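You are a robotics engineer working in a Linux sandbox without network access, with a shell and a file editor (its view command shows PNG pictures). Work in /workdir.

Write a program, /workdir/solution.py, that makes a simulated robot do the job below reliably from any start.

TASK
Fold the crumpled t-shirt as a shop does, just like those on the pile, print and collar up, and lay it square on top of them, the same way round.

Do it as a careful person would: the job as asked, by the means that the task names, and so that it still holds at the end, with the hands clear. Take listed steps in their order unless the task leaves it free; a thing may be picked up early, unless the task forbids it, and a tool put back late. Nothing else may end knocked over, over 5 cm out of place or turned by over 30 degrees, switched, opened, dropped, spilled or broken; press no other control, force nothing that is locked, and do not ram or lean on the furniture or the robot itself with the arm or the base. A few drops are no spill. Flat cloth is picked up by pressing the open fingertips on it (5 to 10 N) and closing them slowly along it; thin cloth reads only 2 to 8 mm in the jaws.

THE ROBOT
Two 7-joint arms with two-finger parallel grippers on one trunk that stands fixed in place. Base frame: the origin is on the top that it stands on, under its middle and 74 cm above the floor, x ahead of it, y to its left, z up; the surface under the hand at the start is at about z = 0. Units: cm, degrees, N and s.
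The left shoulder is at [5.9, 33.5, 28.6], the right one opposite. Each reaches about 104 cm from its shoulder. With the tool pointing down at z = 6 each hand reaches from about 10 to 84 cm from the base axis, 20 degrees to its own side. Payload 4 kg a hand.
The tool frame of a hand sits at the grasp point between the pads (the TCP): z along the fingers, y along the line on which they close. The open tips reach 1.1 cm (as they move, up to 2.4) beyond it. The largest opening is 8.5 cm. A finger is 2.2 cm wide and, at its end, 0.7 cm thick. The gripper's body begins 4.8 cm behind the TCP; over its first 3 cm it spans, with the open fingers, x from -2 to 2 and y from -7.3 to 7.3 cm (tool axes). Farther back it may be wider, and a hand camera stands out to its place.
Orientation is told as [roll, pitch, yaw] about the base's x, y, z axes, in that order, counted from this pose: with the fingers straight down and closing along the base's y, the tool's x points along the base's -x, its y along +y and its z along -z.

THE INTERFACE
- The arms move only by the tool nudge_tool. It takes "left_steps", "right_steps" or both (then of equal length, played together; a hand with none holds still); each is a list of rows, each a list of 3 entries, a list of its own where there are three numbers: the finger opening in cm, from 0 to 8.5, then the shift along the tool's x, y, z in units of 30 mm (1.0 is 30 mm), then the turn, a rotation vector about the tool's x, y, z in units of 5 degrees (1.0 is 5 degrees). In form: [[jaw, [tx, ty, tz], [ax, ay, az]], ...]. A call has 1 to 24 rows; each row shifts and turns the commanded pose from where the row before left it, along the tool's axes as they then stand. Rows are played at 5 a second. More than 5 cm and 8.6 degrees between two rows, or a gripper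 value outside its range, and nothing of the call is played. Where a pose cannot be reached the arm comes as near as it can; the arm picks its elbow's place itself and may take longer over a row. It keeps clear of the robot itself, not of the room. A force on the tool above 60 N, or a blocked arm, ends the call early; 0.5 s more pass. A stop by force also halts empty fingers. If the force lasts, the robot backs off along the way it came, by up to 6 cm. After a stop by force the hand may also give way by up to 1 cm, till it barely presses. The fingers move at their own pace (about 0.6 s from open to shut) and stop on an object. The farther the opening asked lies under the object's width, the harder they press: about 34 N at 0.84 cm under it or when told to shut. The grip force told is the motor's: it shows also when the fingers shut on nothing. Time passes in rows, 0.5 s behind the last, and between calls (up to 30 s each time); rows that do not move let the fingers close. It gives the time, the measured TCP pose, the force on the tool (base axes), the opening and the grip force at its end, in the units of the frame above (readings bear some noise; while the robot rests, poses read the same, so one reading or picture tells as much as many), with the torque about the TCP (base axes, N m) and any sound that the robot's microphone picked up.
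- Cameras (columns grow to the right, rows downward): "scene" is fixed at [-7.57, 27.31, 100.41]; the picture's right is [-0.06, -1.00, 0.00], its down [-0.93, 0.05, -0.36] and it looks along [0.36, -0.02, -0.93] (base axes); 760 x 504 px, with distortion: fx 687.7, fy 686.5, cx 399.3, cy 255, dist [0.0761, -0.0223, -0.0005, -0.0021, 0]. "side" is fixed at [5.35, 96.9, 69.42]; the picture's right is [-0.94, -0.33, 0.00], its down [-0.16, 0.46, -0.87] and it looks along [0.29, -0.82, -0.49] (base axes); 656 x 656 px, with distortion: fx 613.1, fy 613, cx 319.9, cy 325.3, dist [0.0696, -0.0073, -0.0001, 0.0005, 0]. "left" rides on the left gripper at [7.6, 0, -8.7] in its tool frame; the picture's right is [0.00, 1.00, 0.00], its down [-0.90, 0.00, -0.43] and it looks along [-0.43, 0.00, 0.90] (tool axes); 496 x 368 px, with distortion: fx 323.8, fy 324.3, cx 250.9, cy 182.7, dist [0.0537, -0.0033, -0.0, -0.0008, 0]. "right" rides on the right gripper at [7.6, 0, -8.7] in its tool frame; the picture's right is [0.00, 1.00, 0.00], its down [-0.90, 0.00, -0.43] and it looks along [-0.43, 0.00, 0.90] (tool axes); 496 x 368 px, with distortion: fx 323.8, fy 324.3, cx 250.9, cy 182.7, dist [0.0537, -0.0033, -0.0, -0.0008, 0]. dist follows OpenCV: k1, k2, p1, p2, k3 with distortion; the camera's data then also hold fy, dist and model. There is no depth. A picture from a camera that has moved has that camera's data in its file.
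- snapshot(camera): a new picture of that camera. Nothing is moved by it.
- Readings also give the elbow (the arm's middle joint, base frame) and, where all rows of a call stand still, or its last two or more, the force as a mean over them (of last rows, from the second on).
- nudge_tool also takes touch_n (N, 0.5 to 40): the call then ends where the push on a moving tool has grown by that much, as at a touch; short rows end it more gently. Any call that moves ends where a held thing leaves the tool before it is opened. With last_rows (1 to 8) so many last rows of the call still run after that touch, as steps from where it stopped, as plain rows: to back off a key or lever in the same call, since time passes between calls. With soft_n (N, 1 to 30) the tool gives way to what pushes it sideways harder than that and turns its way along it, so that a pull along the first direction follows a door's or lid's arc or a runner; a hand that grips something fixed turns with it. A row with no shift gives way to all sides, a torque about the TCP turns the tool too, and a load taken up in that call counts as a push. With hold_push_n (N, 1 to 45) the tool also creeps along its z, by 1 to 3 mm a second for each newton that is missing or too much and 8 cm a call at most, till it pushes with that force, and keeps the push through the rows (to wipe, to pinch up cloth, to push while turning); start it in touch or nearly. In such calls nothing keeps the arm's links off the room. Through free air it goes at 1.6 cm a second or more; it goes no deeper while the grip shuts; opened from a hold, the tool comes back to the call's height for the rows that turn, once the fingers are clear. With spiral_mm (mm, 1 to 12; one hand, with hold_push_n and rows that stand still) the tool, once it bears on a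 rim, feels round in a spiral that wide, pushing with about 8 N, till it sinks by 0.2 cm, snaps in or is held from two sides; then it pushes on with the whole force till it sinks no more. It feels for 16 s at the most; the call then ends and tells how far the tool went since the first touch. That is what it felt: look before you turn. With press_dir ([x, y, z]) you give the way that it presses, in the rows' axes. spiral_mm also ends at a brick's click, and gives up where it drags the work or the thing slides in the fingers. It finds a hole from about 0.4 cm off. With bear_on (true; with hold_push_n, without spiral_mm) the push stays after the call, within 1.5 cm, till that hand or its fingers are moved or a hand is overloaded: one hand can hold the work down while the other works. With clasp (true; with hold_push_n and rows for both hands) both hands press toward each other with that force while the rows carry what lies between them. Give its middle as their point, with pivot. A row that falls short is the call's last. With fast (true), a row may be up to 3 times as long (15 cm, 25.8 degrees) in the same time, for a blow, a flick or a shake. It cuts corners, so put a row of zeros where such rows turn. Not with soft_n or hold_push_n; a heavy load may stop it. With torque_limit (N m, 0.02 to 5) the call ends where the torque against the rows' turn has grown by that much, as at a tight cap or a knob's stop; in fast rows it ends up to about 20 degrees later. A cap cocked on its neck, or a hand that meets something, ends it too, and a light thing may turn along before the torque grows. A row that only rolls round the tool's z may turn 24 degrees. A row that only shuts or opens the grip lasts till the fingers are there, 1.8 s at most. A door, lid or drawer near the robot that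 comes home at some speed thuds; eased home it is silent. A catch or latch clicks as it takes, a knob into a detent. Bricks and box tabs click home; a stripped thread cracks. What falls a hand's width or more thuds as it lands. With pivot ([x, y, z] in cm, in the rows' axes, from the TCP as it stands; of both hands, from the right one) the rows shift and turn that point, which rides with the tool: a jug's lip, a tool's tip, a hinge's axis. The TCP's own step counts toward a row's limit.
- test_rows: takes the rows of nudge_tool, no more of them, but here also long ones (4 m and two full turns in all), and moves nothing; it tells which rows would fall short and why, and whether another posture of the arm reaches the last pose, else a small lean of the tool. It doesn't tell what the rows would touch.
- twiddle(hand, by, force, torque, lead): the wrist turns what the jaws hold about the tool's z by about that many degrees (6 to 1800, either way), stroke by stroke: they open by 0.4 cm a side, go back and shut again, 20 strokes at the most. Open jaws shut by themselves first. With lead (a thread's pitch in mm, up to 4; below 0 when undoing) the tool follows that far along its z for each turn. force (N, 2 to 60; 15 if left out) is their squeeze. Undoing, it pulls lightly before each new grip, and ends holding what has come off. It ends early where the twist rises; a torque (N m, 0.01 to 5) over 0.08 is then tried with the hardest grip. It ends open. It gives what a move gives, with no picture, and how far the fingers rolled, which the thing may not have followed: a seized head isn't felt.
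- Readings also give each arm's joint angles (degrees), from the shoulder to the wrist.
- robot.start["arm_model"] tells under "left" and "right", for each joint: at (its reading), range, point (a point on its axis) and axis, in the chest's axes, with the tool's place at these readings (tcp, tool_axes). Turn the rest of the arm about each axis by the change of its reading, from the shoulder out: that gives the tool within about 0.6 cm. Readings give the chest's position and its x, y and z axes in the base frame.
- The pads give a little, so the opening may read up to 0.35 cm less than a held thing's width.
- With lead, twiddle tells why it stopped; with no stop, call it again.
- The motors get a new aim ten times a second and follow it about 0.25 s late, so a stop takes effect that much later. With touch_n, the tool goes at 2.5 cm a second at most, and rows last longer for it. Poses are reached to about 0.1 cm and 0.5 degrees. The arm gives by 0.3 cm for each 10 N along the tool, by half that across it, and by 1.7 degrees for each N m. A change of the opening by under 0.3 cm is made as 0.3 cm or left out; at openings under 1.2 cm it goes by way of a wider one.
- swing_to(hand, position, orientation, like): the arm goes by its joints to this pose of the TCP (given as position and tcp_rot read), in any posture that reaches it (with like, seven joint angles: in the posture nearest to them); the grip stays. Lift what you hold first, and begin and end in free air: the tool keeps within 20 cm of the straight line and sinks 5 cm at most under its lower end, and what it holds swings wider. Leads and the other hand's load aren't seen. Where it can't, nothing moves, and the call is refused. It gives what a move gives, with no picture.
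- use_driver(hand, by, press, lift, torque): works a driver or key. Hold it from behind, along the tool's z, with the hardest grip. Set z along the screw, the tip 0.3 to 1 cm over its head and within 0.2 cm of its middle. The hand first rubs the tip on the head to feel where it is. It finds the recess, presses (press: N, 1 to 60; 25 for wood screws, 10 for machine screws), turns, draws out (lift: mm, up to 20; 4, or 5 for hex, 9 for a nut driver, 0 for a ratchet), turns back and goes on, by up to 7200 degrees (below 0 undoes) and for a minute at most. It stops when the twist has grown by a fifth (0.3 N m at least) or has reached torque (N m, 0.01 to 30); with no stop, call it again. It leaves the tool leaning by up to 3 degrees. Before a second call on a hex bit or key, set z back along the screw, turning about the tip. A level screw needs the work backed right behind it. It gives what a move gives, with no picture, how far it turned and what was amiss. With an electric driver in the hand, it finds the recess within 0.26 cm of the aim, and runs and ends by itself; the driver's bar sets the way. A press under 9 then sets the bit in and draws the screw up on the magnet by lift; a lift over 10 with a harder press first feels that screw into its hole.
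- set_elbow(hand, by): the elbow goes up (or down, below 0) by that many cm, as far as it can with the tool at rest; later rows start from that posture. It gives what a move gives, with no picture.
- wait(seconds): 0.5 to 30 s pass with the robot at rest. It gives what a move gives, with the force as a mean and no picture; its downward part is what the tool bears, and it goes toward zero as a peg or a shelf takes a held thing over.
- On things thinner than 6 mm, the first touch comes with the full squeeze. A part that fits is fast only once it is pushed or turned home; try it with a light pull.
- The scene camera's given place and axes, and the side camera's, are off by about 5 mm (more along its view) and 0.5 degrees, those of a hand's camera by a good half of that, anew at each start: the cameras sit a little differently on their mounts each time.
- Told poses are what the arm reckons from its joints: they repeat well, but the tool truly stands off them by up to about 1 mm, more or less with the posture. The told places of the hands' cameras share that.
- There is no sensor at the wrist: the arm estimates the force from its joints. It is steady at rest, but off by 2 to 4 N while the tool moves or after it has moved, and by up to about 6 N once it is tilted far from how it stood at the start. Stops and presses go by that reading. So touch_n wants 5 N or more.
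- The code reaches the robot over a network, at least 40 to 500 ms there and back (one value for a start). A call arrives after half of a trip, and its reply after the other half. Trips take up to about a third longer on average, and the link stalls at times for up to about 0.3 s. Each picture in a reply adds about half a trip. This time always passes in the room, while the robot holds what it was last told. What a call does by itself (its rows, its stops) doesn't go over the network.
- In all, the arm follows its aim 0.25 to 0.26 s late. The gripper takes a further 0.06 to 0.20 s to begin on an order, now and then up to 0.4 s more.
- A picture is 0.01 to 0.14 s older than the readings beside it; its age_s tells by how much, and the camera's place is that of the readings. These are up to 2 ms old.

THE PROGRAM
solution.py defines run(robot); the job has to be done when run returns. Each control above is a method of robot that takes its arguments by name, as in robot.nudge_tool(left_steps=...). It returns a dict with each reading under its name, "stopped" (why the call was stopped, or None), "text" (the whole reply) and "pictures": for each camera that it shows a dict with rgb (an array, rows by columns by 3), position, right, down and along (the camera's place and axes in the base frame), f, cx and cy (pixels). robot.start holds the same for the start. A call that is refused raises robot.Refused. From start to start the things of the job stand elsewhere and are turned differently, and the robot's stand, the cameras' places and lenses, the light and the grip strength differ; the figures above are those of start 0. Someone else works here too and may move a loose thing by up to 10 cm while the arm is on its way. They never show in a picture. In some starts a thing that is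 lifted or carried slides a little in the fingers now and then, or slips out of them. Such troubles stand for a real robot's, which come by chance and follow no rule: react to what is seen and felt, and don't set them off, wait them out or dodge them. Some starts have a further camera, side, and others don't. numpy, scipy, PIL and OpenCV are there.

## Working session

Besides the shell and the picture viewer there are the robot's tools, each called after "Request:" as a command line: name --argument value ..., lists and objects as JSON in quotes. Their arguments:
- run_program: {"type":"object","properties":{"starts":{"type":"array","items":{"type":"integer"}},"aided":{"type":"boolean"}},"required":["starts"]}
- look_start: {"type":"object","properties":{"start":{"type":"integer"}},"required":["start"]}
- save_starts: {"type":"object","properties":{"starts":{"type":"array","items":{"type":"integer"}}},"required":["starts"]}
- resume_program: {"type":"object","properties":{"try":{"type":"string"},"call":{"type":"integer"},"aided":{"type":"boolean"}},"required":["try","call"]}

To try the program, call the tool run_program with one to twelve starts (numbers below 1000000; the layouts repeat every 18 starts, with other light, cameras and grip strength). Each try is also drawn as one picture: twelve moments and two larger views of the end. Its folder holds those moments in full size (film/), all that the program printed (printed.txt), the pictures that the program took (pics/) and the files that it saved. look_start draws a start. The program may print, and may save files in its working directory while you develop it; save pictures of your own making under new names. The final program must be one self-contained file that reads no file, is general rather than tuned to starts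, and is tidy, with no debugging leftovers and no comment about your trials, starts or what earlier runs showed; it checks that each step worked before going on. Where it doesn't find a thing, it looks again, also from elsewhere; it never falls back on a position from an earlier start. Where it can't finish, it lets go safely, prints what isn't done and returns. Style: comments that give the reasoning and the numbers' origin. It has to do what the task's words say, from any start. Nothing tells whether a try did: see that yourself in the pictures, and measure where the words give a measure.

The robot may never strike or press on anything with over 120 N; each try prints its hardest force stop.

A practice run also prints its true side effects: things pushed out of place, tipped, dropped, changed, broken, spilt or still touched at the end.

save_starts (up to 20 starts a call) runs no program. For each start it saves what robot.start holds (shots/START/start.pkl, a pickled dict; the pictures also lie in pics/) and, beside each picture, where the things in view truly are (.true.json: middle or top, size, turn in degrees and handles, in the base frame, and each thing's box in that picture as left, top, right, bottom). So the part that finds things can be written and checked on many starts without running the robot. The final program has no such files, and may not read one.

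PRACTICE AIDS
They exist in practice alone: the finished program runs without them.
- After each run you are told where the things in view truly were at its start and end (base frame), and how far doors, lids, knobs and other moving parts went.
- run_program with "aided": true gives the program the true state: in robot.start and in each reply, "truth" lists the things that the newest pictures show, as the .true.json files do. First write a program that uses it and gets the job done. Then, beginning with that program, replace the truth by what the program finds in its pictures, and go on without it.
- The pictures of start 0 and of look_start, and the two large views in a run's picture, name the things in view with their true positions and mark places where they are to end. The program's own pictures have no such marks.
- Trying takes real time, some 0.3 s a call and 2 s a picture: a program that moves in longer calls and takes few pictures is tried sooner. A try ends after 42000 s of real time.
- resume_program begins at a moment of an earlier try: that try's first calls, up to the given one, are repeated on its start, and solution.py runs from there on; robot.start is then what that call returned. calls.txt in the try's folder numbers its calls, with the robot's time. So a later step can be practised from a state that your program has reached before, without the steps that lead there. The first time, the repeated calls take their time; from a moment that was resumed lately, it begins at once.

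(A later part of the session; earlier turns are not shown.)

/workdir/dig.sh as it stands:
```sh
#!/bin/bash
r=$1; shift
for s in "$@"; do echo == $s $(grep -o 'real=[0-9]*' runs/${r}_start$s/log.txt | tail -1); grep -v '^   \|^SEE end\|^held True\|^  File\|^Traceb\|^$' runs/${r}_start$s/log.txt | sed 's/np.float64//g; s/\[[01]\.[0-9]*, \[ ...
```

```bash
cd /workdir && ./dig.sh 024 18 19 20 23 25 26 30 31 32 33 34 35 2>&1 | cut -c1-220 | head -400
```

```text
== 18 real=4134
LAYOUT 0 | 
SEE 0 area 341 blue 0  |   option tip 0 0.44447870040635357 | LAY tip cost 0.4 [48. 24.] 15 flip False [R] st 0.2 sl 1.3 | 
SEE 1 area 640 blue 0  |   option pair 2 1.8537769637089434 | LAY pair cost 1.9 [45. 30.] 0 flip False [L, R] st 0.4 sl 0.7 | span 41.9 | 
SEE 2 area 985 blue 0  | text 0.0 blue 0.0 on flap False | OPEN agreement 0.45 up False sides [-1] neck False hem False |   option side 1.3 8.279301878919759 | LAY side cost 8.3 [51. 48.] 15 flip True [L, R] st 4.6 sl 0.
SEE 3 area 1214 blue 41  | FOLD? folded [] flat [-1] skew 1.8 |   option fold 0 6.54881673974235 | LAY fold cost 6.5 [21. 33.] 180 flip False [L, R] st 1.5 sl 0.8 | 
SEE 4 area 1050 blue 42  | FOLD? folded [-1] flat [1] skew 0.6 | TUCK [L, R] st 0.6 sl 1.6 | 
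SEE 5 area 712 blue 43  | FOLD? folded [-1, 1] flat [] skew 0.3 | TUCK [R, L] st 4.3 sl 0.9 | 
SEE 6 area 396 blue 42  | PACKET [19.  22.4] jut 1.0 fill 0.93 [-0.6 -1.2] None [(18.3), (18.3), (19.5), (19.5), (18.5)] [-51.6  -2.4] 103 | SLIDER18 [   0.   10. -120.] 18 [[29.0, 38.0, 450.0], [34.0, 24.0, 419.0], [43.
SEE 7 area 393 blue 38  | PACKET [18.7 22.6] jut 1.0 fill 0.93 [-0.4 -1.1] None [(17.6), (17.9), (19.8), (19.7), (18.8)] [-1. 27.] 5 | CLIMB [L, R] st 4.7 sl 0.8 [[[-0.0, -0.0], [9.0, 18.0]], [[2.0, -16.0], [0.0, 18.0]]]
== 19 real=4130
LAYOUT 1 | 
SEE 0 area 345 blue 0  |   option tip 0 0.1599060392569614 | LAY tip cost 0.2 [ 54. -15.] 346 flip False [L] st 0.0 sl 1.2 | 
SEE 1 area 647 blue 0  |   option pair 2 1.2469704451811081 | LAY pair cost 1.2 [39.  0.] 60 flip True [R, L] st 1.1 sl 0.3 | span 38.4 | 
SEE 2 area 889 blue 27  | text 0.5 blue 26.9 on flap False | OPEN agreement 0.45 up True sides [1] neck False hem False |   option side 1.0 10.542711381506852 | LAY side cost 10.5 [21.  0.] 136 flip False [R, L] st 4.6 s
SEE 3 area 1063 blue 40  | FOLD? folded [] flat [] skew 3.5 | OPEN agreement 0.47 up True sides [] neck True hem False |   option shoulders 0.8 2.684614394633762 | LAY shoulders cost 2.7 [ 33. -24.] 285 flip False [R, L]
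SEE 4 area 1274 blue 37  | FOLD? folded [] flat [1] skew 0.0 |   option fold 0 7.681772441595021 | LAY fold cost 7.7 [30. -6.] 104 flip False [R, L] st 3.5 sl 0.2 | 
SEE 5 area 956 blue 40  | FOLD? folded [1] flat [-1] skew 0.9 | TUCK [L, R] st 3.2 sl 1.1 | 
SEE 6 area 686 blue 42  | FOLD? folded [-1, 1] flat [] skew 0.2 | TUCK [R, L] st 1.2 sl 1.7 | 
SEE 7 area 372 blue 43  | PACKET [17.4 22.2] jut 0.5 fill 0.96 [ 0.3 -0.8] None [(16.9), (16.9), (17.8), (17.8), (17.2)] [-31.1  -0.2] 180 | SLIDER17 [   0.  -10. -151.] 17 [[28.0, -14.0, 194.0], [40.0, -12.0, 146.0], [5
SEE 8 area 373 blue 39  | PACKET [17.2 22.6] jut 0.6 fill 0.96 [ 0.6 -0.7] None [(16.8), (16.8), (17.7), (17.6), (17.3)] [-0.4 27. ] -2 | CLIMB [L, R] st 3.9 sl 1.1 [[[1.0, 24.0], [-9.0, 18.0]], [[-0.0, 0.0], [-9.0, -9.0
== 20 real=6836
LAYOUT 2 | 
SEE 0 area 336 blue 0  |   option tip 0 0.07503579312670233 | LAY tip cost 0.1 [ 42. -21.] 270 flip False [L] st 0.0 sl 1.2 | 
SEE 1 area 544 blue 0  |   option pair 2 0.03554828282410753 | LAY pair cost 0.0 [ 51. -21.] 1 flip True [R, L] st 0.0 sl 1.6 | span 38.2 | 
SEE 2 area 468 blue 0  |   option apex 3 1.3740576088493386 | LAY apex cost 1.4 [27. 21.] 106 flip False [L, R] st 1.2 sl 1.5 | span 26.9 | 
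SEE 3 area 1249 blue 0  | text 0.0 blue 0.0 on flap False | OPEN agreement 0.61 up False sides [-1, 1] neck False hem True |   option side 1.3 1.9125650596988741 | LAY side cost 1.9 [27. 24.] 105 flip True [R, L] st 0.4 
SEE 4 area 1208 blue 38  | FOLD? folded [] flat [-1, 1] skew 0.2 |   option fold 0 2.43845537554811 |   option fold 0 3.003940791151461 | LAY fold cost 2.4 [48. -9.] 345 flip False [R, L] st 1.5 sl 2.0 | 
SEE 5 area 1101 blue 43  | FOLD? folded [-1] flat [1] skew 4.1 | TUCK [R, L] st 2.8 sl 1.2 | 
SEE 6 area 677 blue 39  | FOLD? folded [-1, 1] flat [] skew 2.3 | TUCK [R, L] st 1.1 sl 0.9 | 
SEE 7 area 364 blue 43  | PACKET [17.8 22.8] jut 0.4 fill 0.90 [ 1.7 -1.4] its collar is not in the middle of its edge [(17.8), (17.7), (17.9), (18.2), (17.2)] [-42.9  20. ] -1 | OPEN agreement 0.16 up True sides [] neck
SEE 8 area 916 blue 27  | FOLD? folded [] flat [] skew 0.5 | OPEN agreement 0.18 up True sides [] neck False hem True |   option hem 0.2 1.9377356176054277 | LAY hem cost 1.9 [ 51. -15.] 345 flip False [R, L] st 2.1 sl 1
SEE 9 area 1196 blue 40  | FOLD? folded [] flat [-1] skew 0.9 |   option fold 0 2.4997437100439446 | LAY fold cost 2.5 [ 30. -24.] 255 flip False [L, R] st 1.1 sl 1.0 | 
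SEE 10 area 1016 blue 40  | FOLD? folded [-1] flat [1] skew 7.5 | TUCK [L, R] st 0.8 sl 0.9 | 
SEE 11 area 707 blue 37  | FOLD? folded [-1, 1] flat [] skew 1.1 | TUCK [R, L] st 3.9 sl 0.4 | 
SEE 12 area 395 blue 39  | PACKET [18.5 22.8] jut 1.7 fill 0.94 [ 0.3 -1.2] it is not square [(16.4), (17.2), (19.4), (20.5), (19.0)] [-39.5  10.3] 176 | OPEN agreement 0.18 up True sides [] neck True hem False |   optio
SEE 13 area 933 blue 38  | FOLD? folded [] flat [] skew 5.4 | OPEN agreement 0.33 up True sides [1] neck False hem True |   option hem 0.2 1.2304321795418134 | LAY hem cost 1.2 [ 30. -18.] 255 flip False [L, R] st 0.7 sl
SEE 14 area 1173 blue 38  | FOLD? folded [] flat [1] skew 2.0 |   option fold 0 2.4653016854438174 | LAY fold cost 2.5 [48. -9.] 345 flip False [L, R] st 1.4 sl 2.6 | 
SEE 15 area 1025 blue 37  | FOLD? folded [1] flat [-1] skew 2.6 | TUCK [L, R] st 2.0 sl 1.1 | 
SEE 16 area 726 blue 41  | FOLD? folded [-1, 1] flat [] skew 1.2 | TUCK [L, R] st 1.0 sl 1.4 | 
SEE 17 area 414 blue 42  | PACKET [18.5 23.8] jut 1.4 fill 0.94 [-0.3 -1.1] None [(16.8), (17.9), (19.2), (19.6), (18.1)] [-51.   22.2] 78 | SLIDER17 [  0.   0. 103.] 17 [[41.0, -4.0, 433.0], [42.0, -16.0, 415.0], [44.0,
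SEE 18 area 419 blue 41  | PACKET [18.4 24.1] jut 1.4 fill 0.94 [-0.4 -0.8] None [(16.9), (18.0), (19.3), (19.3), (17.8)] [-3.  27.5] 0 | CLIMB [L, R] st 13.4 sl 0.5 [[[-4.0, 24.0], [45.0, 27.0]], [[0.0, 0.0], [-9.0, 0.0
== 23 real=6829
LAYOUT 5 | 
SEE 0 area 336 blue 0  |   option tip 0 0.2159272221793495 | LAY tip cost 0.2 [48. 18.] 285 flip False [L] st 0.0 sl 1.2 | 
SEE 1 area 658 blue 0  |   option pair 2 0.33721801923475964 | LAY pair cost 0.3 [51. 30.] 0 flip True [R, L] st 0.1 sl 1.3 | span 41.9 | 
SEE 2 area 884 blue 18  | text 0.2 blue 18.0 on flap False | OPEN agreement 0.52 up True sides [1] neck True hem False |   option shoulders 0.8 2.7727426526301713 | LAY shoulders cost 2.8 [36. 30.] 90 flip False [R, L] s
SEE 3 area 1225 blue 35  | FOLD? folded [] flat [] skew 1.6 | OPEN agreement 0.44 up True sides [1] neck False hem True |   option hem 0.2 1.938556502507649 | LAY hem cost 1.9 [36. -3.] 270 flip False [R, L] st 1.4 sl 0.
SEE 4 area 1352 blue 39  | FOLD? folded [] flat [-1, 1] skew 0.2 |   option fold 0 4.1349292619129265 |   option fold 0 1.8284112337731007 | LAY fold cost 1.8 [45. 36.] 15 flip False [L, R] st 1.0 sl 1.8 | 
SEE 5 area 1059 blue 39  | FOLD? folded [1] flat [-1] skew 0.6 | TUCK [L, R] st 1.9 sl 1.2 | 
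SEE 6 area 704 blue 39  | FOLD? folded [-1, 1] flat [] skew 1.4 | TUCK [R, L] st 0.9 sl 1.0 | 
SEE 7 area 387 blue 44  | PACKET [17.8 22.8] jut 0.3 fill 0.95 [ 0.2 -1.5] None [(17.8), (17.7), (17.8), (17.9), (17.7)] [-63.4   0.1] 112 | SLIDER29 [  0. -20. 104.] 35 [[37.0, 37.0, 464.0], [36.0, 25.0, 460.0], [45.0, 
SEE 8 area 331 blue 32  | PACKET [15.1 23. ] jut 1.4 fill 0.95 [ 0.4 -1.4] it measures 15.1 by 23.0 cm [(13.0), (14.2), (15.1), (16.4), (17.3)] [13.1 22.6] 43 | OPEN agreement 0.16 up True sides [] neck False hem False |
SEE 9 area 578 blue 15  |   option pair 2 0.000787431965524455 | LAY pair cost 0.0 [51. 30.] 0 flip False [L, R] st 0.0 sl 2.6 | span 42.0 | 
SEE 10 area 780 blue 14  | text 0.0 blue 13.9 on flap True | OPEN agreement 0.43 up False sides [-1] neck False hem True |   option side 1.3 1.1334281922870362 | LAY side cost 1.1 [54. 39.] 0 flip True [L, R] st 0.7 sl 2
SEE 11 area 1246 blue 0  | text 0.0 blue 0.0 on flap False | OPEN agreement 0.54 up False sides [-1] neck True hem True |   option side 0.8 1.5091277557751384 | LAY side cost 1.5 [54. 39.] 0 flip True [L, R] st 0.8 sl 1.
SEE 12 area 1187 blue 20  | text 22.1 blue 19.9 on flap False | OPEN agreement 0.49 up True sides [1] neck True hem True |   option hem 0.8 3.5643493170018994 | LAY hem cost 3.6 [33. -9.] 255 flip False [L, R] st 2.1 sl 
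SEE 13 area 1119 blue 33  | FOLD? folded [] flat [1] skew 7.0 |   option fold 0 2.23569069767962 | LAY fold cost 2.2 [48. 12.] 15 flip False [L, R] st 1.2 sl 2.6 | 
SEE 14 area 821 blue 27  | text 18.9 blue 27.4 on flap False | OPEN agreement 0.47 up True sides [-1] neck False hem True |   option hem 0.2 1.7213159389357668 | LAY hem cost 1.7 [48. 27.] 30 flip False [R, L] st 1.7 sl 
SEE 15 area 1005 blue 34  | FOLD? folded [] flat [1] skew 2.0 |   option fold 0 2.383377931313322 | LAY fold cost 2.4 [30. 24.] 105 flip False [R, L] st 1.1 sl 1.1 | 
SEE 16 area 795 blue 37  | FOLD? folded [1] flat [] skew 4.8 |   option fold 0 3.4765331811850113 | LAY fold cost 3.5 [30. 24.] 105 flip False [R, L] st 1.9 sl 0.7 | 
SEE 17 area 782 blue 37  | FOLD? folded [1] flat [] skew 3.8 |   option fold 0 3.0959185863775 | LAY fold cost 3.1 [30. 15.] 105 flip False [R, L] st 1.9 sl 0.9 | 
SEE 18 area 781 blue 38  | FOLD? folded [1] flat [] skew 6.9 |   option fold 0 2.1317035657178867 | LAY fold cost 2.1 [30. 15.] 105 flip False [R, L] st 0.5 sl 1.3 | Not done: the shirt is not yet spread out, folded or o
== 25 real=7120
LAYOUT 7 | 
SEE 0 area 351 blue 0  |   option tip 0 0.4072655284824255 | LAY tip cost 0.4 [48. 18.] 285 flip False [L] st 0.2 sl 1.5 | 
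SEE 1 area 541 blue 0  |   option pair 2 0.10620532184092724 | LAY pair cost 0.1 [51. 30.] 0 flip True [R, L] st 0.1 sl 1.6 | span 41.9 | 
SEE 2 area 1054 blue 0  | text 0.0 blue 0.0 on flap False | OPEN agreement 0.56 up False sides [-1, 1] neck False hem True |   option side 1.3 5.281024070261233 |   option side 1.3 3.91826416455375 | LAY side cost 3.9 [5
SEE 3 area 1182 blue 19  | text 23.8 blue 18.7 on flap False | OPEN agreement 0.50 up True sides [-1, 1] neck False hem True |   option hem 0.2 17.785238036537336 |   option side 1.0 10.732686349765093 |   option side 1.
SEE 4 area 1337 blue 37  | FOLD? folded [] flat [-1, 1] skew 1.6 |   option fold 0 2.3241913607303255 |   option fold 0 4.9840511883373875 | LAY fold cost 2.3 [51. 21.] 0 flip False [R, L] st 0.8 sl 1.8 | 
SEE 5 area 959 blue 40  | FOLD? folded [] flat [1] skew 1.2 |   option fold 0 4.173109373928895 | LAY fold cost 4.2 [24. 27.] 180 flip False [R, L] st 1.8 sl 0.9 | 
SEE 6 area 1126 blue 43  | FOLD? folded [1] flat [-1] skew 1.1 | TUCK [R, L] st 0.6 sl 1.8 | 
SEE 7 area 778 blue 44  | FOLD? folded [-1, 1] flat [] skew 0.1 | TUCK [L, R] st 3.6 sl 0.9 | 
SEE 8 area 428 blue 45  | PACKET [19.4 23.1] jut 0.7 fill 0.95 [-1.1 -1.5] None [(19.0), (19.5), (20.0), (19.7), (18.8)] [-33.2 -17.2] -57 | SLIDER24 [  0.   0. -91.] 24 [[32.0, 23.0, 269.0], [38.0, 11.0, 278.0], [48.0, 
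SEE 9 area 395 blue 22  |   option tip 0 0.022783433407932745 | LAY tip cost 0.0 [51. 45.] 60 flip False [L] st 0.1 sl 1.1 | 
SEE 10 area 473 blue 33  |   option pair 2 0.08550660024357555 | LAY pair cost 0.1 [45. 24.] 345 flip True [L, R] st 0.1 sl 1.2 | span 29.5 | 
SEE 11 area 633 blue 0  |   option apex 3 2.84965447924562 |   option apex 3 4.885894153328939 | LAY apex cost 2.8 [51. 45.] 345 flip True [R, L] st 3.9 sl 0.1 | span 27.6 | 
SEE 12 area 573 blue 0  |   option apex 3 3.8993733859290316 |   option apex 3 14.67977514298822 | LAY apex cost 3.9 [51. 45.] 345 flip True [L, R] st 5.7 sl 0.1 | span 32.9 | 
SEE 13 area 435 blue 0  |   option tip 0 0.012970681666567604 | LAY tip cost 0.0 [36.  0.] 255 flip False [L] st 0.0 sl 1.6 | 
SEE 14 area 613 blue 0  |   option pair 2 0.1696188903991247 | LAY pair cost 0.2 [51. 30.] 0 flip False [R, L] st 0.0 sl 1.3 | span 42.0 | 
SEE 15 area 946 blue 0  | text 0.0 blue 0.0 on flap False | OPEN agreement 0.51 up False sides [] neck True hem False |   option apex 3 3.5794947220769915 |   option apex 3 2.496662323692819 | LAY apex cost 2.5 [51. 45.]
SEE 16 area 926 blue 0  | text 0.0 blue 0.0 on flap False | OPEN agreement 0.48 up False sides [-1, 1] neck False hem True |   option side 1.3 None |   option side 1.3 5.740222208884794 | LAY side cost 5.7 [54. 51.] 15 f
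SEE 17 area 874 blue 0  | text 0.0 blue 0.0 on flap False | OPEN agreement 0.40 up False sides [-1, 1] neck False hem True |   option hem 2 12.019126282671202 |   option side 1.3 13.803066192852478 |   option side 1.3 No
SEE 18 area 960 blue 1  | text 19.4 blue 0.6 on flap False | OPEN agreement 0.41 up True sides [-1] neck False hem False |   option side 1.0 4.466611756780386 | LAY side cost 4.5 [54. 51.] 15 flip False [R, L] st 6.0 sl 
== 26 real=7612
LAYOUT 8 | 
SEE 0 area 332 blue 0  |   option tip 0 3.193604090945523 | LAY tip cost 3.2 [ 0. 15.] 164 flip False [R] st 1.1 sl 1.5 | 
SEE 1 area 464 blue 0  |   option pair 2 10.627955146362961 | LAY pair cost 10.6 [9. 0.] 150 flip True [R, L] st 6.9 sl 0.7 | span 41.8 | 
SEE 2 area 816 blue 0  | text 0.0 blue 0.0 on flap False | OPEN agreement 0.48 up False sides [-1] neck False hem True |   option side 1.3 34.71516916480316 |   option hem 2 23.97958178386338 |   option apex 3 22.6616903
SEE 3 area 1090 blue 34  | FOLD? folded [] flat [] skew 2.9 | OPEN agreement 0.38 up True sides [1] neck False hem False |   option side 1.0 None |   option pair 3.2 11.691881466708391 | LAY pair cost 11.7 [12.  3.] 150 
SEE 4 area 905 blue 38  | FOLD? folded [] flat [] skew 1.6 | OPEN agreement 0.56 up True sides [-1] neck True hem False |   option shoulders 0.8 8.777577902188026 |   option side 1.0 16.012954601839244 | LAY shoulders co
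SEE 5 area 1197 blue 36  | FOLD? folded [] flat [] skew 1.9 | OPEN agreement 0.41 up True sides [-1] neck False hem True |   option side 1.0 None |   option hem 0.2 None |   option tip 0 14.710863942020364 | LAY tip cost
SEE 6 area 506 blue 11  |   option pair 2 9.518424793920431 | LAY pair cost 9.5 [9. 0.] 150 flip True [R, L] st 5.7 sl 0.6 | span 42.0 | 
SEE 7 area 831 blue 0  | text 0.0 blue 0.0 on flap False | OPEN agreement 0.54 up False sides [1] neck True hem False |   option side 1.3 14.671002386362417 | LAY side cost 14.7 [9. 3.] 150 flip True [R, L] st 5.8 sl 0.5
SEE 8 area 961 blue 33  | FOLD? folded [] flat [] skew 0.9 | OPEN agreement 0.36 up True sides [] neck True hem False |   option shoulders 0.8 12.293003867069018 | LAY shoulders cost 12.3 [30.  9.] 60 flip False [L, R] s
SEE 9 area 1211 blue 35  | FOLD? folded [] flat [-1, 1] skew 1.4 |   option fold 0 21.104834998917443 |   option fold 0 14.395912019432949 | LAY fold cost 14.4 [15.  0.] 134 flip False [L, R] st 5.9 sl 0.2 | 
SEE 10 area 1089 blue 42  | FOLD? folded [1] flat [-1] skew 0.3 | TUCK [R, L] st 4.4 sl 1.1 | 
SEE 11 area 734 blue 38  | FOLD? folded [-1, 1] flat [] skew 1.0 | TUCK [L, R] st 1.2 sl 1.1 | 
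SEE 12 area 430 blue 40  | PACKET [18.7 24.1] jut 0.3 fill 0.96 [-0.8 -0.9] None [(18.2), (18.4), (18.8), (19.1), (18.6)] [-26.9  13.4] 152 | SLIDEL16 [   0.  -10. -178.] 16 [[18.0, -8.0, 227.0], [29.0, 1.0, 183.0], [32.
< truncated lines 100-101 >
....2 sl 1.4 | 
SEE 15 area 510 blue 9  |   option pair 2 6.9116767514227115 | LAY pair cost 6.9 [12.  3.] 150 flip False [L, R] st 2.8 sl 0.4 | span 27.6 | 
SEE 16 area 526 blue 0  |   option apex 3 37.60274044970724 |   option apex 3 17.558212427759795 | LAY apex cost 17.6 [ 6. -3.] 150 flip True [R, L] st 5.5 sl 0.0 | span 19.8 | TROUBLE an arm did not get along its way: s
SEE 17 area 255 blue 0  |   option tip 0 0.845618647763468 | LAY tip cost 0.8 [51. -9.] 330 flip False [L] st 0.0 sl 1.0 | 
SEE 18 area 510 blue 5  |   option pair 2 5.689113821205381 | LAY pair cost 5.7 [15.  3.] 134 flip False [R, L] st 1.8 sl 0.6 | span 41.8 | Not done: the shirt is not yet spread out, folded or on the pile (it would not l
== 30 real=8020
LAYOUT 12 | 
SEE 0 area 350 blue 0  |   option tip 0 0.058475693155280214 | LAY tip cost 0.1 [48. 18.] 285 flip False [L] st 0.0 sl 2.6 | 
SEE 1 area 521 blue 0  |   option pair 2 0.014238209357045561 | LAY pair cost 0.0 [45. 30.] 0 flip False [R, L] st 0.0 sl 1.2 | span 42.1 | 
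SEE 2 area 1032 blue 0  | text 0.0 blue 0.0 on flap False | OPEN agreement 0.60 up False sides [-1, 1] neck False hem True |   option side 1.3 None |   option side 1.3 1.4604010799092793 | LAY side cost 1.5 [51.  9.] 15 
SEE 3 area 1088 blue 11  | text 15.1 blue 11.0 on flap False | OPEN agreement 0.41 up True sides [-1, 1] neck False hem False |   option side 1.0 0.9612608023019222 | LAY side cost 1.0 [51.  9.] 15 flip False [R, L] st 1
SEE 4 area 945 blue 12  | text 16.2 blue 11.6 on flap False | OPEN agreement 0.39 up True sides [-1, 1] neck False hem True |   option hem 0.2 0.7405966362251496 | LAY hem cost 0.7 [48. 27.] 30 flip False [R, L] st 1.7 s
SEE 5 area 915 blue 15  | text 21.0 blue 15.4 on flap True | OPEN agreement 0.38 up True sides [-1, 1] neck False hem True |   option hem 0.2 0.8195651942317042 | LAY hem cost 0.8 [48. 27.] 30 flip False [R, L] st 1.6 sl
SEE 6 area 905 blue 21  | text 21.5 blue 20.9 on flap True | OPEN agreement 0.36 up True sides [1] neck False hem True |   option hem 0.2 1.2876191833810995 | LAY hem cost 1.3 [27. 18.] 105 flip False [L, R] st 0.6 sl 1.
SEE 7 area 1211 blue 42  | FOLD? folded [] flat [-1] skew 0.3 |   option fold 0 2.3012795741437913 | LAY fold cost 2.3 [51.  0.] 15 flip False [R, L] st 2.2 sl 1.5 | 
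SEE 8 area 991 blue 43  | FOLD? folded [-1] flat [1] skew 2.9 | TUCK [R, L] st 1.4 sl 1.8 | 
SEE 9 area 722 blue 43  | FOLD? folded [-1, 1] flat [] skew 1.5 | TUCK [L, R] st 1.1 sl 1.5 | 
SEE 10 area 406 blue 42  | FORCED instead of it is not square | PACKET [18.8 23. ] jut 1.9 fill 0.94 [ 0.4 -0. ] forced [(17.3), (18.0), (18.1), (20.7), (20.3)] [-29.4  23.2] -80 | FORCED instead of it is not square | OP
SEE 11 area 453 blue 37  | PACKET [22.  21.9] jut 2.1 fill 0.94 [-3.8  0.2] it measures 22.0 by 21.9 cm [(18.9), (20.2), (22.8), (25.8), (24.4)] [-58.8  24.5] -80 | OPEN agreement 0.08 up True sides [] neck False hem Fal
SEE 12 area 663 blue 9  |   option apex 3 0.720797079481379 | LAY apex cost 0.7 [51. 12.] 15 flip False [L, R] st 0.5 sl 0.8 | span 26.1 | 
SEE 13 area 621 blue 25  |   option apex 3 0.184114541028923 | LAY apex cost 0.2 [51. -9.] 345 flip True [R, L] st 0.4 sl 0.7 | span 30.7 | 
SEE 14 area 943 blue 0  | text 0.0 blue 0.0 on flap False | OPEN agreement 0.36 up False sides [1] neck True hem False |   option side 1.3 0.7399553348376358 | LAY side cost 0.7 [54. 30.] 0 flip True [R, L] st 0.4 sl 0.9
SEE 15 area 1170 blue 39  | FOLD? folded [] flat [] skew 2.9 | OPEN agreement 0.45 up True sides [-1] neck False hem True |   option hem 0.2 None |   option side 1.0 1.2715550485212366 | LAY side cost 1.3 [51.  9.] 15 fl
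SEE 16 area 1327 blue 42  | FOLD? folded [] flat [-1, 1] skew 0.7 |   option fold 0 1.9009922679680669 | LAY fold cost 1.9 [51.  0.] 15 flip False [R, L] st 2.1 sl 1.3 | 
SEE 17 area 1069 blue 44  | FOLD? folded [-1] flat [1] skew 0.1 | TUCK [R, L] st 1.4 sl 1.8 | 
SEE 18 area 688 blue 44  | FOLD? folded [-1, 1] flat [] skew 1.1 | TUCK [L, R] st 1.2 sl 0.9 | Not done: the shirt is folded lengthwise only, and not on the pile (it would not lie well enough). | 
== 31 real=4329
LAYOUT 13 | 
SEE 0 area 344 blue 0  |   option tip 0 0.18226634760069704 | LAY tip cost 0.2 [ 57. -12.] 344 flip False [L] st 0.0 sl 1.3 | 
SEE 1 area 592 blue 0  |   option pair 2 1.1531678633053404 | LAY pair cost 1.2 [39.  3.] 59 flip True [R, L] st 0.6 sl 0.8 | span 39.4 | 
SEE 2 area 960 blue 37  | text 0.3 blue 37.2 on flap False | OPEN agreement 0.52 up True sides [1] neck True hem False |   option shoulders 0.8 1.7338794802804895 | LAY shoulders cost 1.7 [ 39. -21.] 300 flip False [L, R
SEE 3 area 1266 blue 38  | FOLD? folded [] flat [1] skew 0.1 |   option fold 0 6.843112154787917 | LAY fold cost 6.8 [30. -3.] 104 flip False [R, L] st 1.5 sl 0.9 | 
SEE 4 area 977 blue 40  | FOLD? folded [1] flat [-1] skew 1.9 | TUCK [L, R] st 3.2 sl 1.6 | 
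SEE 5 area 693 blue 41  | FOLD? folded [-1, 1] flat [] skew 1.8 | TUCK [R, L] st 1.7 sl 1.2 | 
SEE 6 area 394 blue 42  | PACKET [17.6 23.4] jut 1.3 fill 0.96 [ 1.2 -0.7] None [(15.8), (16.4), (17.9), (19.7), (18.3)] [-25.8  23.2] 139 | SLIDEL14 [   0.   10. -117.] 14 [[28.0, -12.0, 198.0], [35.0, -11.0, 155.0], [3
SEE 7 area 388 blue 36  | PACKET [17.5 23.4] jut 1.4 fill 0.95 [ 1.  -0.7] None [(16.0), (16.3), (17.9), (19.1), (18.0)] [ 0.2 28.3] 5 | CLIMB [L, R] st 5.3 sl 1.1 [[[-8.0, 2.0], [0.0, 27.0]], [[-0.0, 0.0], [0.0, -9.0]]]
== 32 real=8565
LAYOUT 14 | 
SEE 0 area 340 blue 0  |   option tip 0 7.805270617887036 | LAY tip cost 7.8 [ 15. -12.] 15 flip False [R] st 1.0 sl 0.8 | 
SEE 1 area 580 blue 0  |   option pair 2 24.788576405613238 | LAY pair cost 24.8 [9. 0.] 180 flip True [L, R] st 3.7 sl 0.9 | span 38.4 | 
SEE 2 area 785 blue 24  | text 1.9 blue 24.4 on flap False | OPEN agreement 0.32 up True sides [] neck False hem True |   option hem 0.2 51.81680421651427 |   option apex 3 49.306707463551234 |   option apex 3 47.3209503
SEE 3 area 961 blue 38  | FOLD? folded [] flat [] skew 1.9 | OPEN agreement 0.34 up True sides [1] neck False hem False |   option side 1.0 None |   option pair 3.2 28.812093599822113 | LAY pair cost 28.8 [ 6. -3.] 180 f
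SEE 4 area 891 blue 17  | text 0.0 blue 17.2 on flap True | OPEN agreement 0.41 up False sides [-1] neck False hem True |   option side 1.3 64.38427007814403 |   option hem 2 50.28609676370185 |   option apex 3 60.835332
SEE 5 area 836 blue 0  | text 0.0 blue 0.0 on flap False | OPEN agreement 0.48 up False sides [-1] neck True hem False |   option side 1.3 72.22854655659407 |   option apex 3 62.46392712256207 |   option apex 3 62.613616
SEE 6 area 964 blue 39  | FOLD? folded [] flat [] skew 3.1 | OPEN agreement 0.33 up True sides [1] neck False hem False |   option side 1.0 None |   option tip 0 None |   option tip 0 5.6624646937366885 | LAY tip cost 5.
SEE 7 area 542 blue 8  |   option pair 2 25.559081771195036 | LAY pair cost 25.6 [6. 3.] 180 flip False [R, L] st 5.1 sl 0.4 | span 42.0 | TROUBLE an arm did not get along its way: out of reach | 
SEE 8 area 924 blue 43  | FOLD? folded [] flat [] skew 1.5 | OPEN agreement 0.49 up True sides [1] neck True hem False |   option shoulders 0.8 36.42971443580224 |   option side 1.0 91.23963509198626 |   option pair 3.2 
SEE 9 area 870 blue 40  | FOLD? folded [] flat [] skew 0.2 | OPEN agreement 0.39 up True sides [1] neck False hem False |   option side 1.0 72.35391136890333 |   option pair 3.2 31.689809790112026 | LAY pair cost 31.7 [6
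SEE 10 area 966 blue 43  | FOLD? folded [] flat [] skew 1.7 | OPEN agreement 0.63 up True sides [1] neck True hem False |   option side 1.0 None |   option shoulders 0.8 45.32087693782097 |   option apex 3 58.38032025787
SEE 11 area 1194 blue 40  | FOLD? folded [] flat [-1, 1] skew 0.0 |   option fold 0 77.52945578056801 |   option fold 0 None | LAY fold cost 77.5 [15. -3.] 150 flip False [R, L] st 6.7 sl 0.2 | 
SEE 12 area 715 blue 34  | FOLD? folded [-1] flat [] skew 4.0 |   option fold 0 30.990297435025283 | LAY fold cost 31.0 [ 9. -6.] 180 flip False [L, R] st 8.2 sl 0.7 | 
SEE 13 area 999 blue 43  | FOLD? folded [-1] flat [1] skew 6.5 | TUCK [L, R] st 2.4 sl 0.9 | 
SEE 14 area 721 blue 44  | FOLD? folded [-1, 1] flat [] skew 1.2 | TUCK [L, R] st 3.2 sl 0.9 | 
SEE 15 area 406 blue 43  | PACKET [18.  23.9] jut 0.6 fill 0.94 [ 0.3 -1. ] None [(17.1), (17.8), (18.2), (18.8), (17.8)] [-47.  -28.8] -72 | SLIDER13 [  0.   0. 107.] 29 [[17.0, -2.0, 92.0], [16.0, 10.0, 128.0], [10.0, 
SEE 16 area 424 blue 38  | PACKET [17.6 25.5] jut 0.8 fill 0.94 [ 0.3 -0.1] it measures 17.6 by 25.5 cm [(16.5), (17.2), (17.5), (19.1), (17.9)] [-34.6  -8.7] -21 | OPEN agreement 0.18 up True sides [] neck True hem Fals
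SEE 17 area 586 blue 15  |   option pair 2 48.7006682179683 | LAY pair cost 48.7 [6. 3.] 195 flip True [L, R] st 10.1 sl 0.4 | span 42.0 | 
SEE 18 area 772 blue 9  | text 0.0 blue 9.4 on flap True | OPEN agreement 0.37 up False sides [-1] neck False hem True |   option side 1.3 67.2727734095203 |   option hem 2 52.4855952154307 |   option apex 3 57.434637776
== 33 real=2867
LAYOUT 15 | 
SEE 0 area 344 blue 0  |   option tip 0 0.0723833816201243 | LAY tip cost 0.1 [ 51. -18.] 285 flip False [L] st 0.0 sl 1.4 | 
SEE 1 area 552 blue 0  |   option pair 2 0.2652441278619618 | LAY pair cost 0.3 [ 51. -30.] 0 flip True [R, L] st 0.0 sl 1.5 | span 41.8 | 
SEE 2 area 915 blue 26  | text 0.6 blue 26.1 on flap False | OPEN agreement 0.51 up True sides [1] neck True hem False |   option shoulders 0.8 2.4407892754684894 | LAY shoulders cost 2.4 [ 36. -30.] 270 flip False [R, L
== 34 real=8496
LAYOUT 16 | 
SEE 0 area 336 blue 0  |   option tip 0 None |   option tip 0 0.6293709601403964 | LAY tip cost 0.6 [ 51. -18.] 330 flip False [L] st 0.0 sl 1.5 | 
SEE 1 area 507 blue 0  |   option pair 2 8.900373547583142 | LAY pair cost 8.9 [15.  0.] 134 flip True [R, L] st 6.3 sl 0.5 | span 35.8 | 
SEE 2 area 1036 blue 0  | text 0.0 blue 0.0 on flap False | OPEN agreement 0.53 up False sides [-1, 1] neck False hem True |   option side 1.3 46.845392250970455 |   option side 1.3 24.074553587573835 |   option hem 2 26
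SEE 3 area 282 blue 5  |   option tip 0 0.9924744737665188 | LAY tip cost 1.0 [ 54. -18.] 329 flip False [R] st 0.4 sl 1.0 | 
SEE 4 area 340 blue 6  |   option pair 2 7.4557327323944325 | LAY pair cost 7.5 [15.  0.] 134 flip False [R, L] st 3.7 sl 0.1 | span 24.9 | TROUBLE an arm did not get along its way: stopped in row 4 Lhand): the arm was b
SEE 5 area 344 blue 0  |   option tip 0 1.9551840649041734 | LAY tip cost 2.0 [ 51. -18.] 330 flip False [R] st 0.2 sl 1.1 | 
SEE 6 area 697 blue 1  |   option pair 2 18.38450051308301 | LAY pair cost 18.4 [ 9. -3.] 150 flip True [L, R] st 5.4 sl 0.2 | span 37.5 | 
SEE 7 area 677 blue 0  |   option apex 3 16.709503417889476 |   option apex 3 24.50787752708676 | LAY apex cost 16.7 [ 6. -3.] 150 flip True [R, L] st 4.8 sl 0.2 | span 25.3 | TROUBLE an arm did not get along its way: ou
SEE 8 area 437 blue 0  |   option tip 0 0.8247493118246797 | LAY tip cost 0.8 [ 51. -18.] 330 flip False [R] st 0.0 sl 1.1 | 
SEE 9 area 377 blue 0  |   option pair 2 18.380009192704662 | LAY pair cost 18.4 [ 9. -3.] 150 flip False [L, R] st 6.4 sl 0.0 | span 21.3 | TROUBLE an arm did not get along its way: stopped in row 3 Lhand): the arm was 
SEE 10 area 267 blue 0  |   option tip 0 1.7009381094535354 | LAY tip cost 1.7 [15. 15.] 134 flip False [R] st 0.3 sl 1.3 | 
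SEE 11 area 458 blue 0  |   option pair 2 8.45755560101442 | LAY pair cost 8.5 [15.  0.] 134 flip True [L, R] st 3.5 sl 0.4 | span 38.7 | 
SEE 12 area 643 blue 0  |   option apex 3 18.026037976283128 |   option apex 3 18.070053247963443 | LAY apex cost 18.0 [12.  3.] 134 flip True [R, L] st 6.6 sl 0.5 | span 26.1 | 
SEE 13 area 573 blue 0  |   option apex 3 15.85449035437242 |   option apex 3 None | LAY apex cost 15.9 [ 6. -3.] 150 flip True [R, L] st 4.8 sl 0.2 | span 24.7 | TROUBLE an arm did not get along its way: out of reach | 
SEE 14 area 591 blue 0  |   option tip 0 0.9621982036523081 | LAY tip cost 1.0 [ 54. -18.] 330 flip False [L] st 0.2 sl 1.5 | 
SEE 15 area 761 blue 0  | text 0.0 blue 0.0 on flap False | OPEN agreement 0.41 up False sides [] neck False hem False |   option pair 2 9.013758847843581 | LAY pair cost 9.0 [15.  0.] 134 flip False [R, L] st 6.5 sl 0.4
SEE 16 area 1016 blue 0  | text 0.0 blue 0.0 on flap False | OPEN agreement 0.59 up False sides [-1] neck True hem False |   option side 1.3 None |   option apex 3 45.451182368434175 |   option apex 3 17.34178429881407 |
SEE 17 area 987 blue 0  | text 0.0 blue 0.0 on flap False | OPEN agreement 0.47 up False sides [-1, 1] neck False hem True |   option side 1.3 None |   option side 1.3 25.75988026355305 |   option hem 2 27.55966297686841
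SEE 18 area 504 blue 0  |   option tip 0 2.0875083578220175 | LAY tip cost 2.1 [ 54. -18.] 330 flip False [R] st 0.6 sl 1.1 | Not done: the shirt is not yet spread out, folded or on the pile (it would not lie well enough
== 35 real=4612
LAYOUT 17 | 
SEE 0 area 335 blue 0  |   option tip 0 0.07911291950920951 | LAY tip cost 0.1 [48. 18.] 285 flip False [L] st 0.0 sl 1.6 | 
SEE 1 area 692 blue 0  |   option pair 2 0.005732047118707974 | LAY pair cost 0.0 [45. 30.] 0 flip False [R, L] st 0.0 sl 1.2 | span 41.8 | 
SEE 2 area 1005 blue 0  | text 0.0 blue 0.0 on flap False | OPEN agreement 0.55 up False sides [-1, 1] neck False hem True |   option side 1.3 None |   option side 1.3 4.549005818916676 | LAY side cost 4.5 [54. 51.] 15 f
SEE 3 area 1055 blue 19  | text 23.8 blue 18.6 on flap False | OPEN agreement 0.42 up True sides [-1] neck True hem False |   option shoulders 0.8 10.485326692472311 | LAY shoulders cost 10.5 [36.  6.] 270 flip False [L,
SEE 4 area 1083 blue 28  | text 22.1 blue 28.0 on flap False | OPEN agreement 0.46 up True sides [-1, 1] neck False hem True |   option hem 0.2 4.0627496046953695 | LAY hem cost 4.1 [45. 33.] 45 flip False [R, L] st 4.2 
SEE 5 area 1291 blue 39  | FOLD? folded [] flat [-1, 1] skew 0.7 |   option fold 0 2.5214357407000163 |   option fold 0 3.8684828375024924 | LAY fold cost 2.5 [42. 18.] 330 flip False [R, L] st 1.1 sl 1.1 | 
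SEE 6 area 1042 blue 44  | FOLD? folded [-1] flat [1] skew 2.0 | TUCK [R, L] st 1.4 sl 1.3 | 
SEE 7 area 690 blue 40  | FOLD? folded [-1, 1] flat [] skew 1.9 | TUCK [L, R] st 3.3 sl 0.3 | 
SEE 8 area 389 blue 41  | PACKET [17.7 22.9] jut 0.4 fill 0.96 [ 0.1 -1.2] None [(17.6), (17.8), (17.8), (17.8), (17.2)] [-26.6  22.9] -145 | SLIDER13 [ 0.  0. 92.] 13 [[33.0, 18.0, -118.0], [43.0, 10.0, -69.0], [48.0, 5
SEE 9 area 364 blue 32  | PACKET [16.6 23.3] jut 0.7 fill 0.94 [ 0.1 -0.8] None [(17.4), (17.1), (16.6), (16.1), (15.0)] [-1.4 25.5] -24 | SLIDEL4 [0. 0. 3.] 4 [[47.0, -3.0, 3.0]] | 
SEE 10 area 383 blue 30  | PACKET [16.9 23.9] jut 0.7 fill 0.94 [ 0.  -0.5] None [(17.7), (17.4), (16.7), (16.5), (16.1)] [-0.1 25.6] -19 | CLIMB [L] st 0.0 sl 2.0 [[[-0.0, -0.0], [0.0, 0.0]]] | ON PILE [-0.8  0.3] turn 
```

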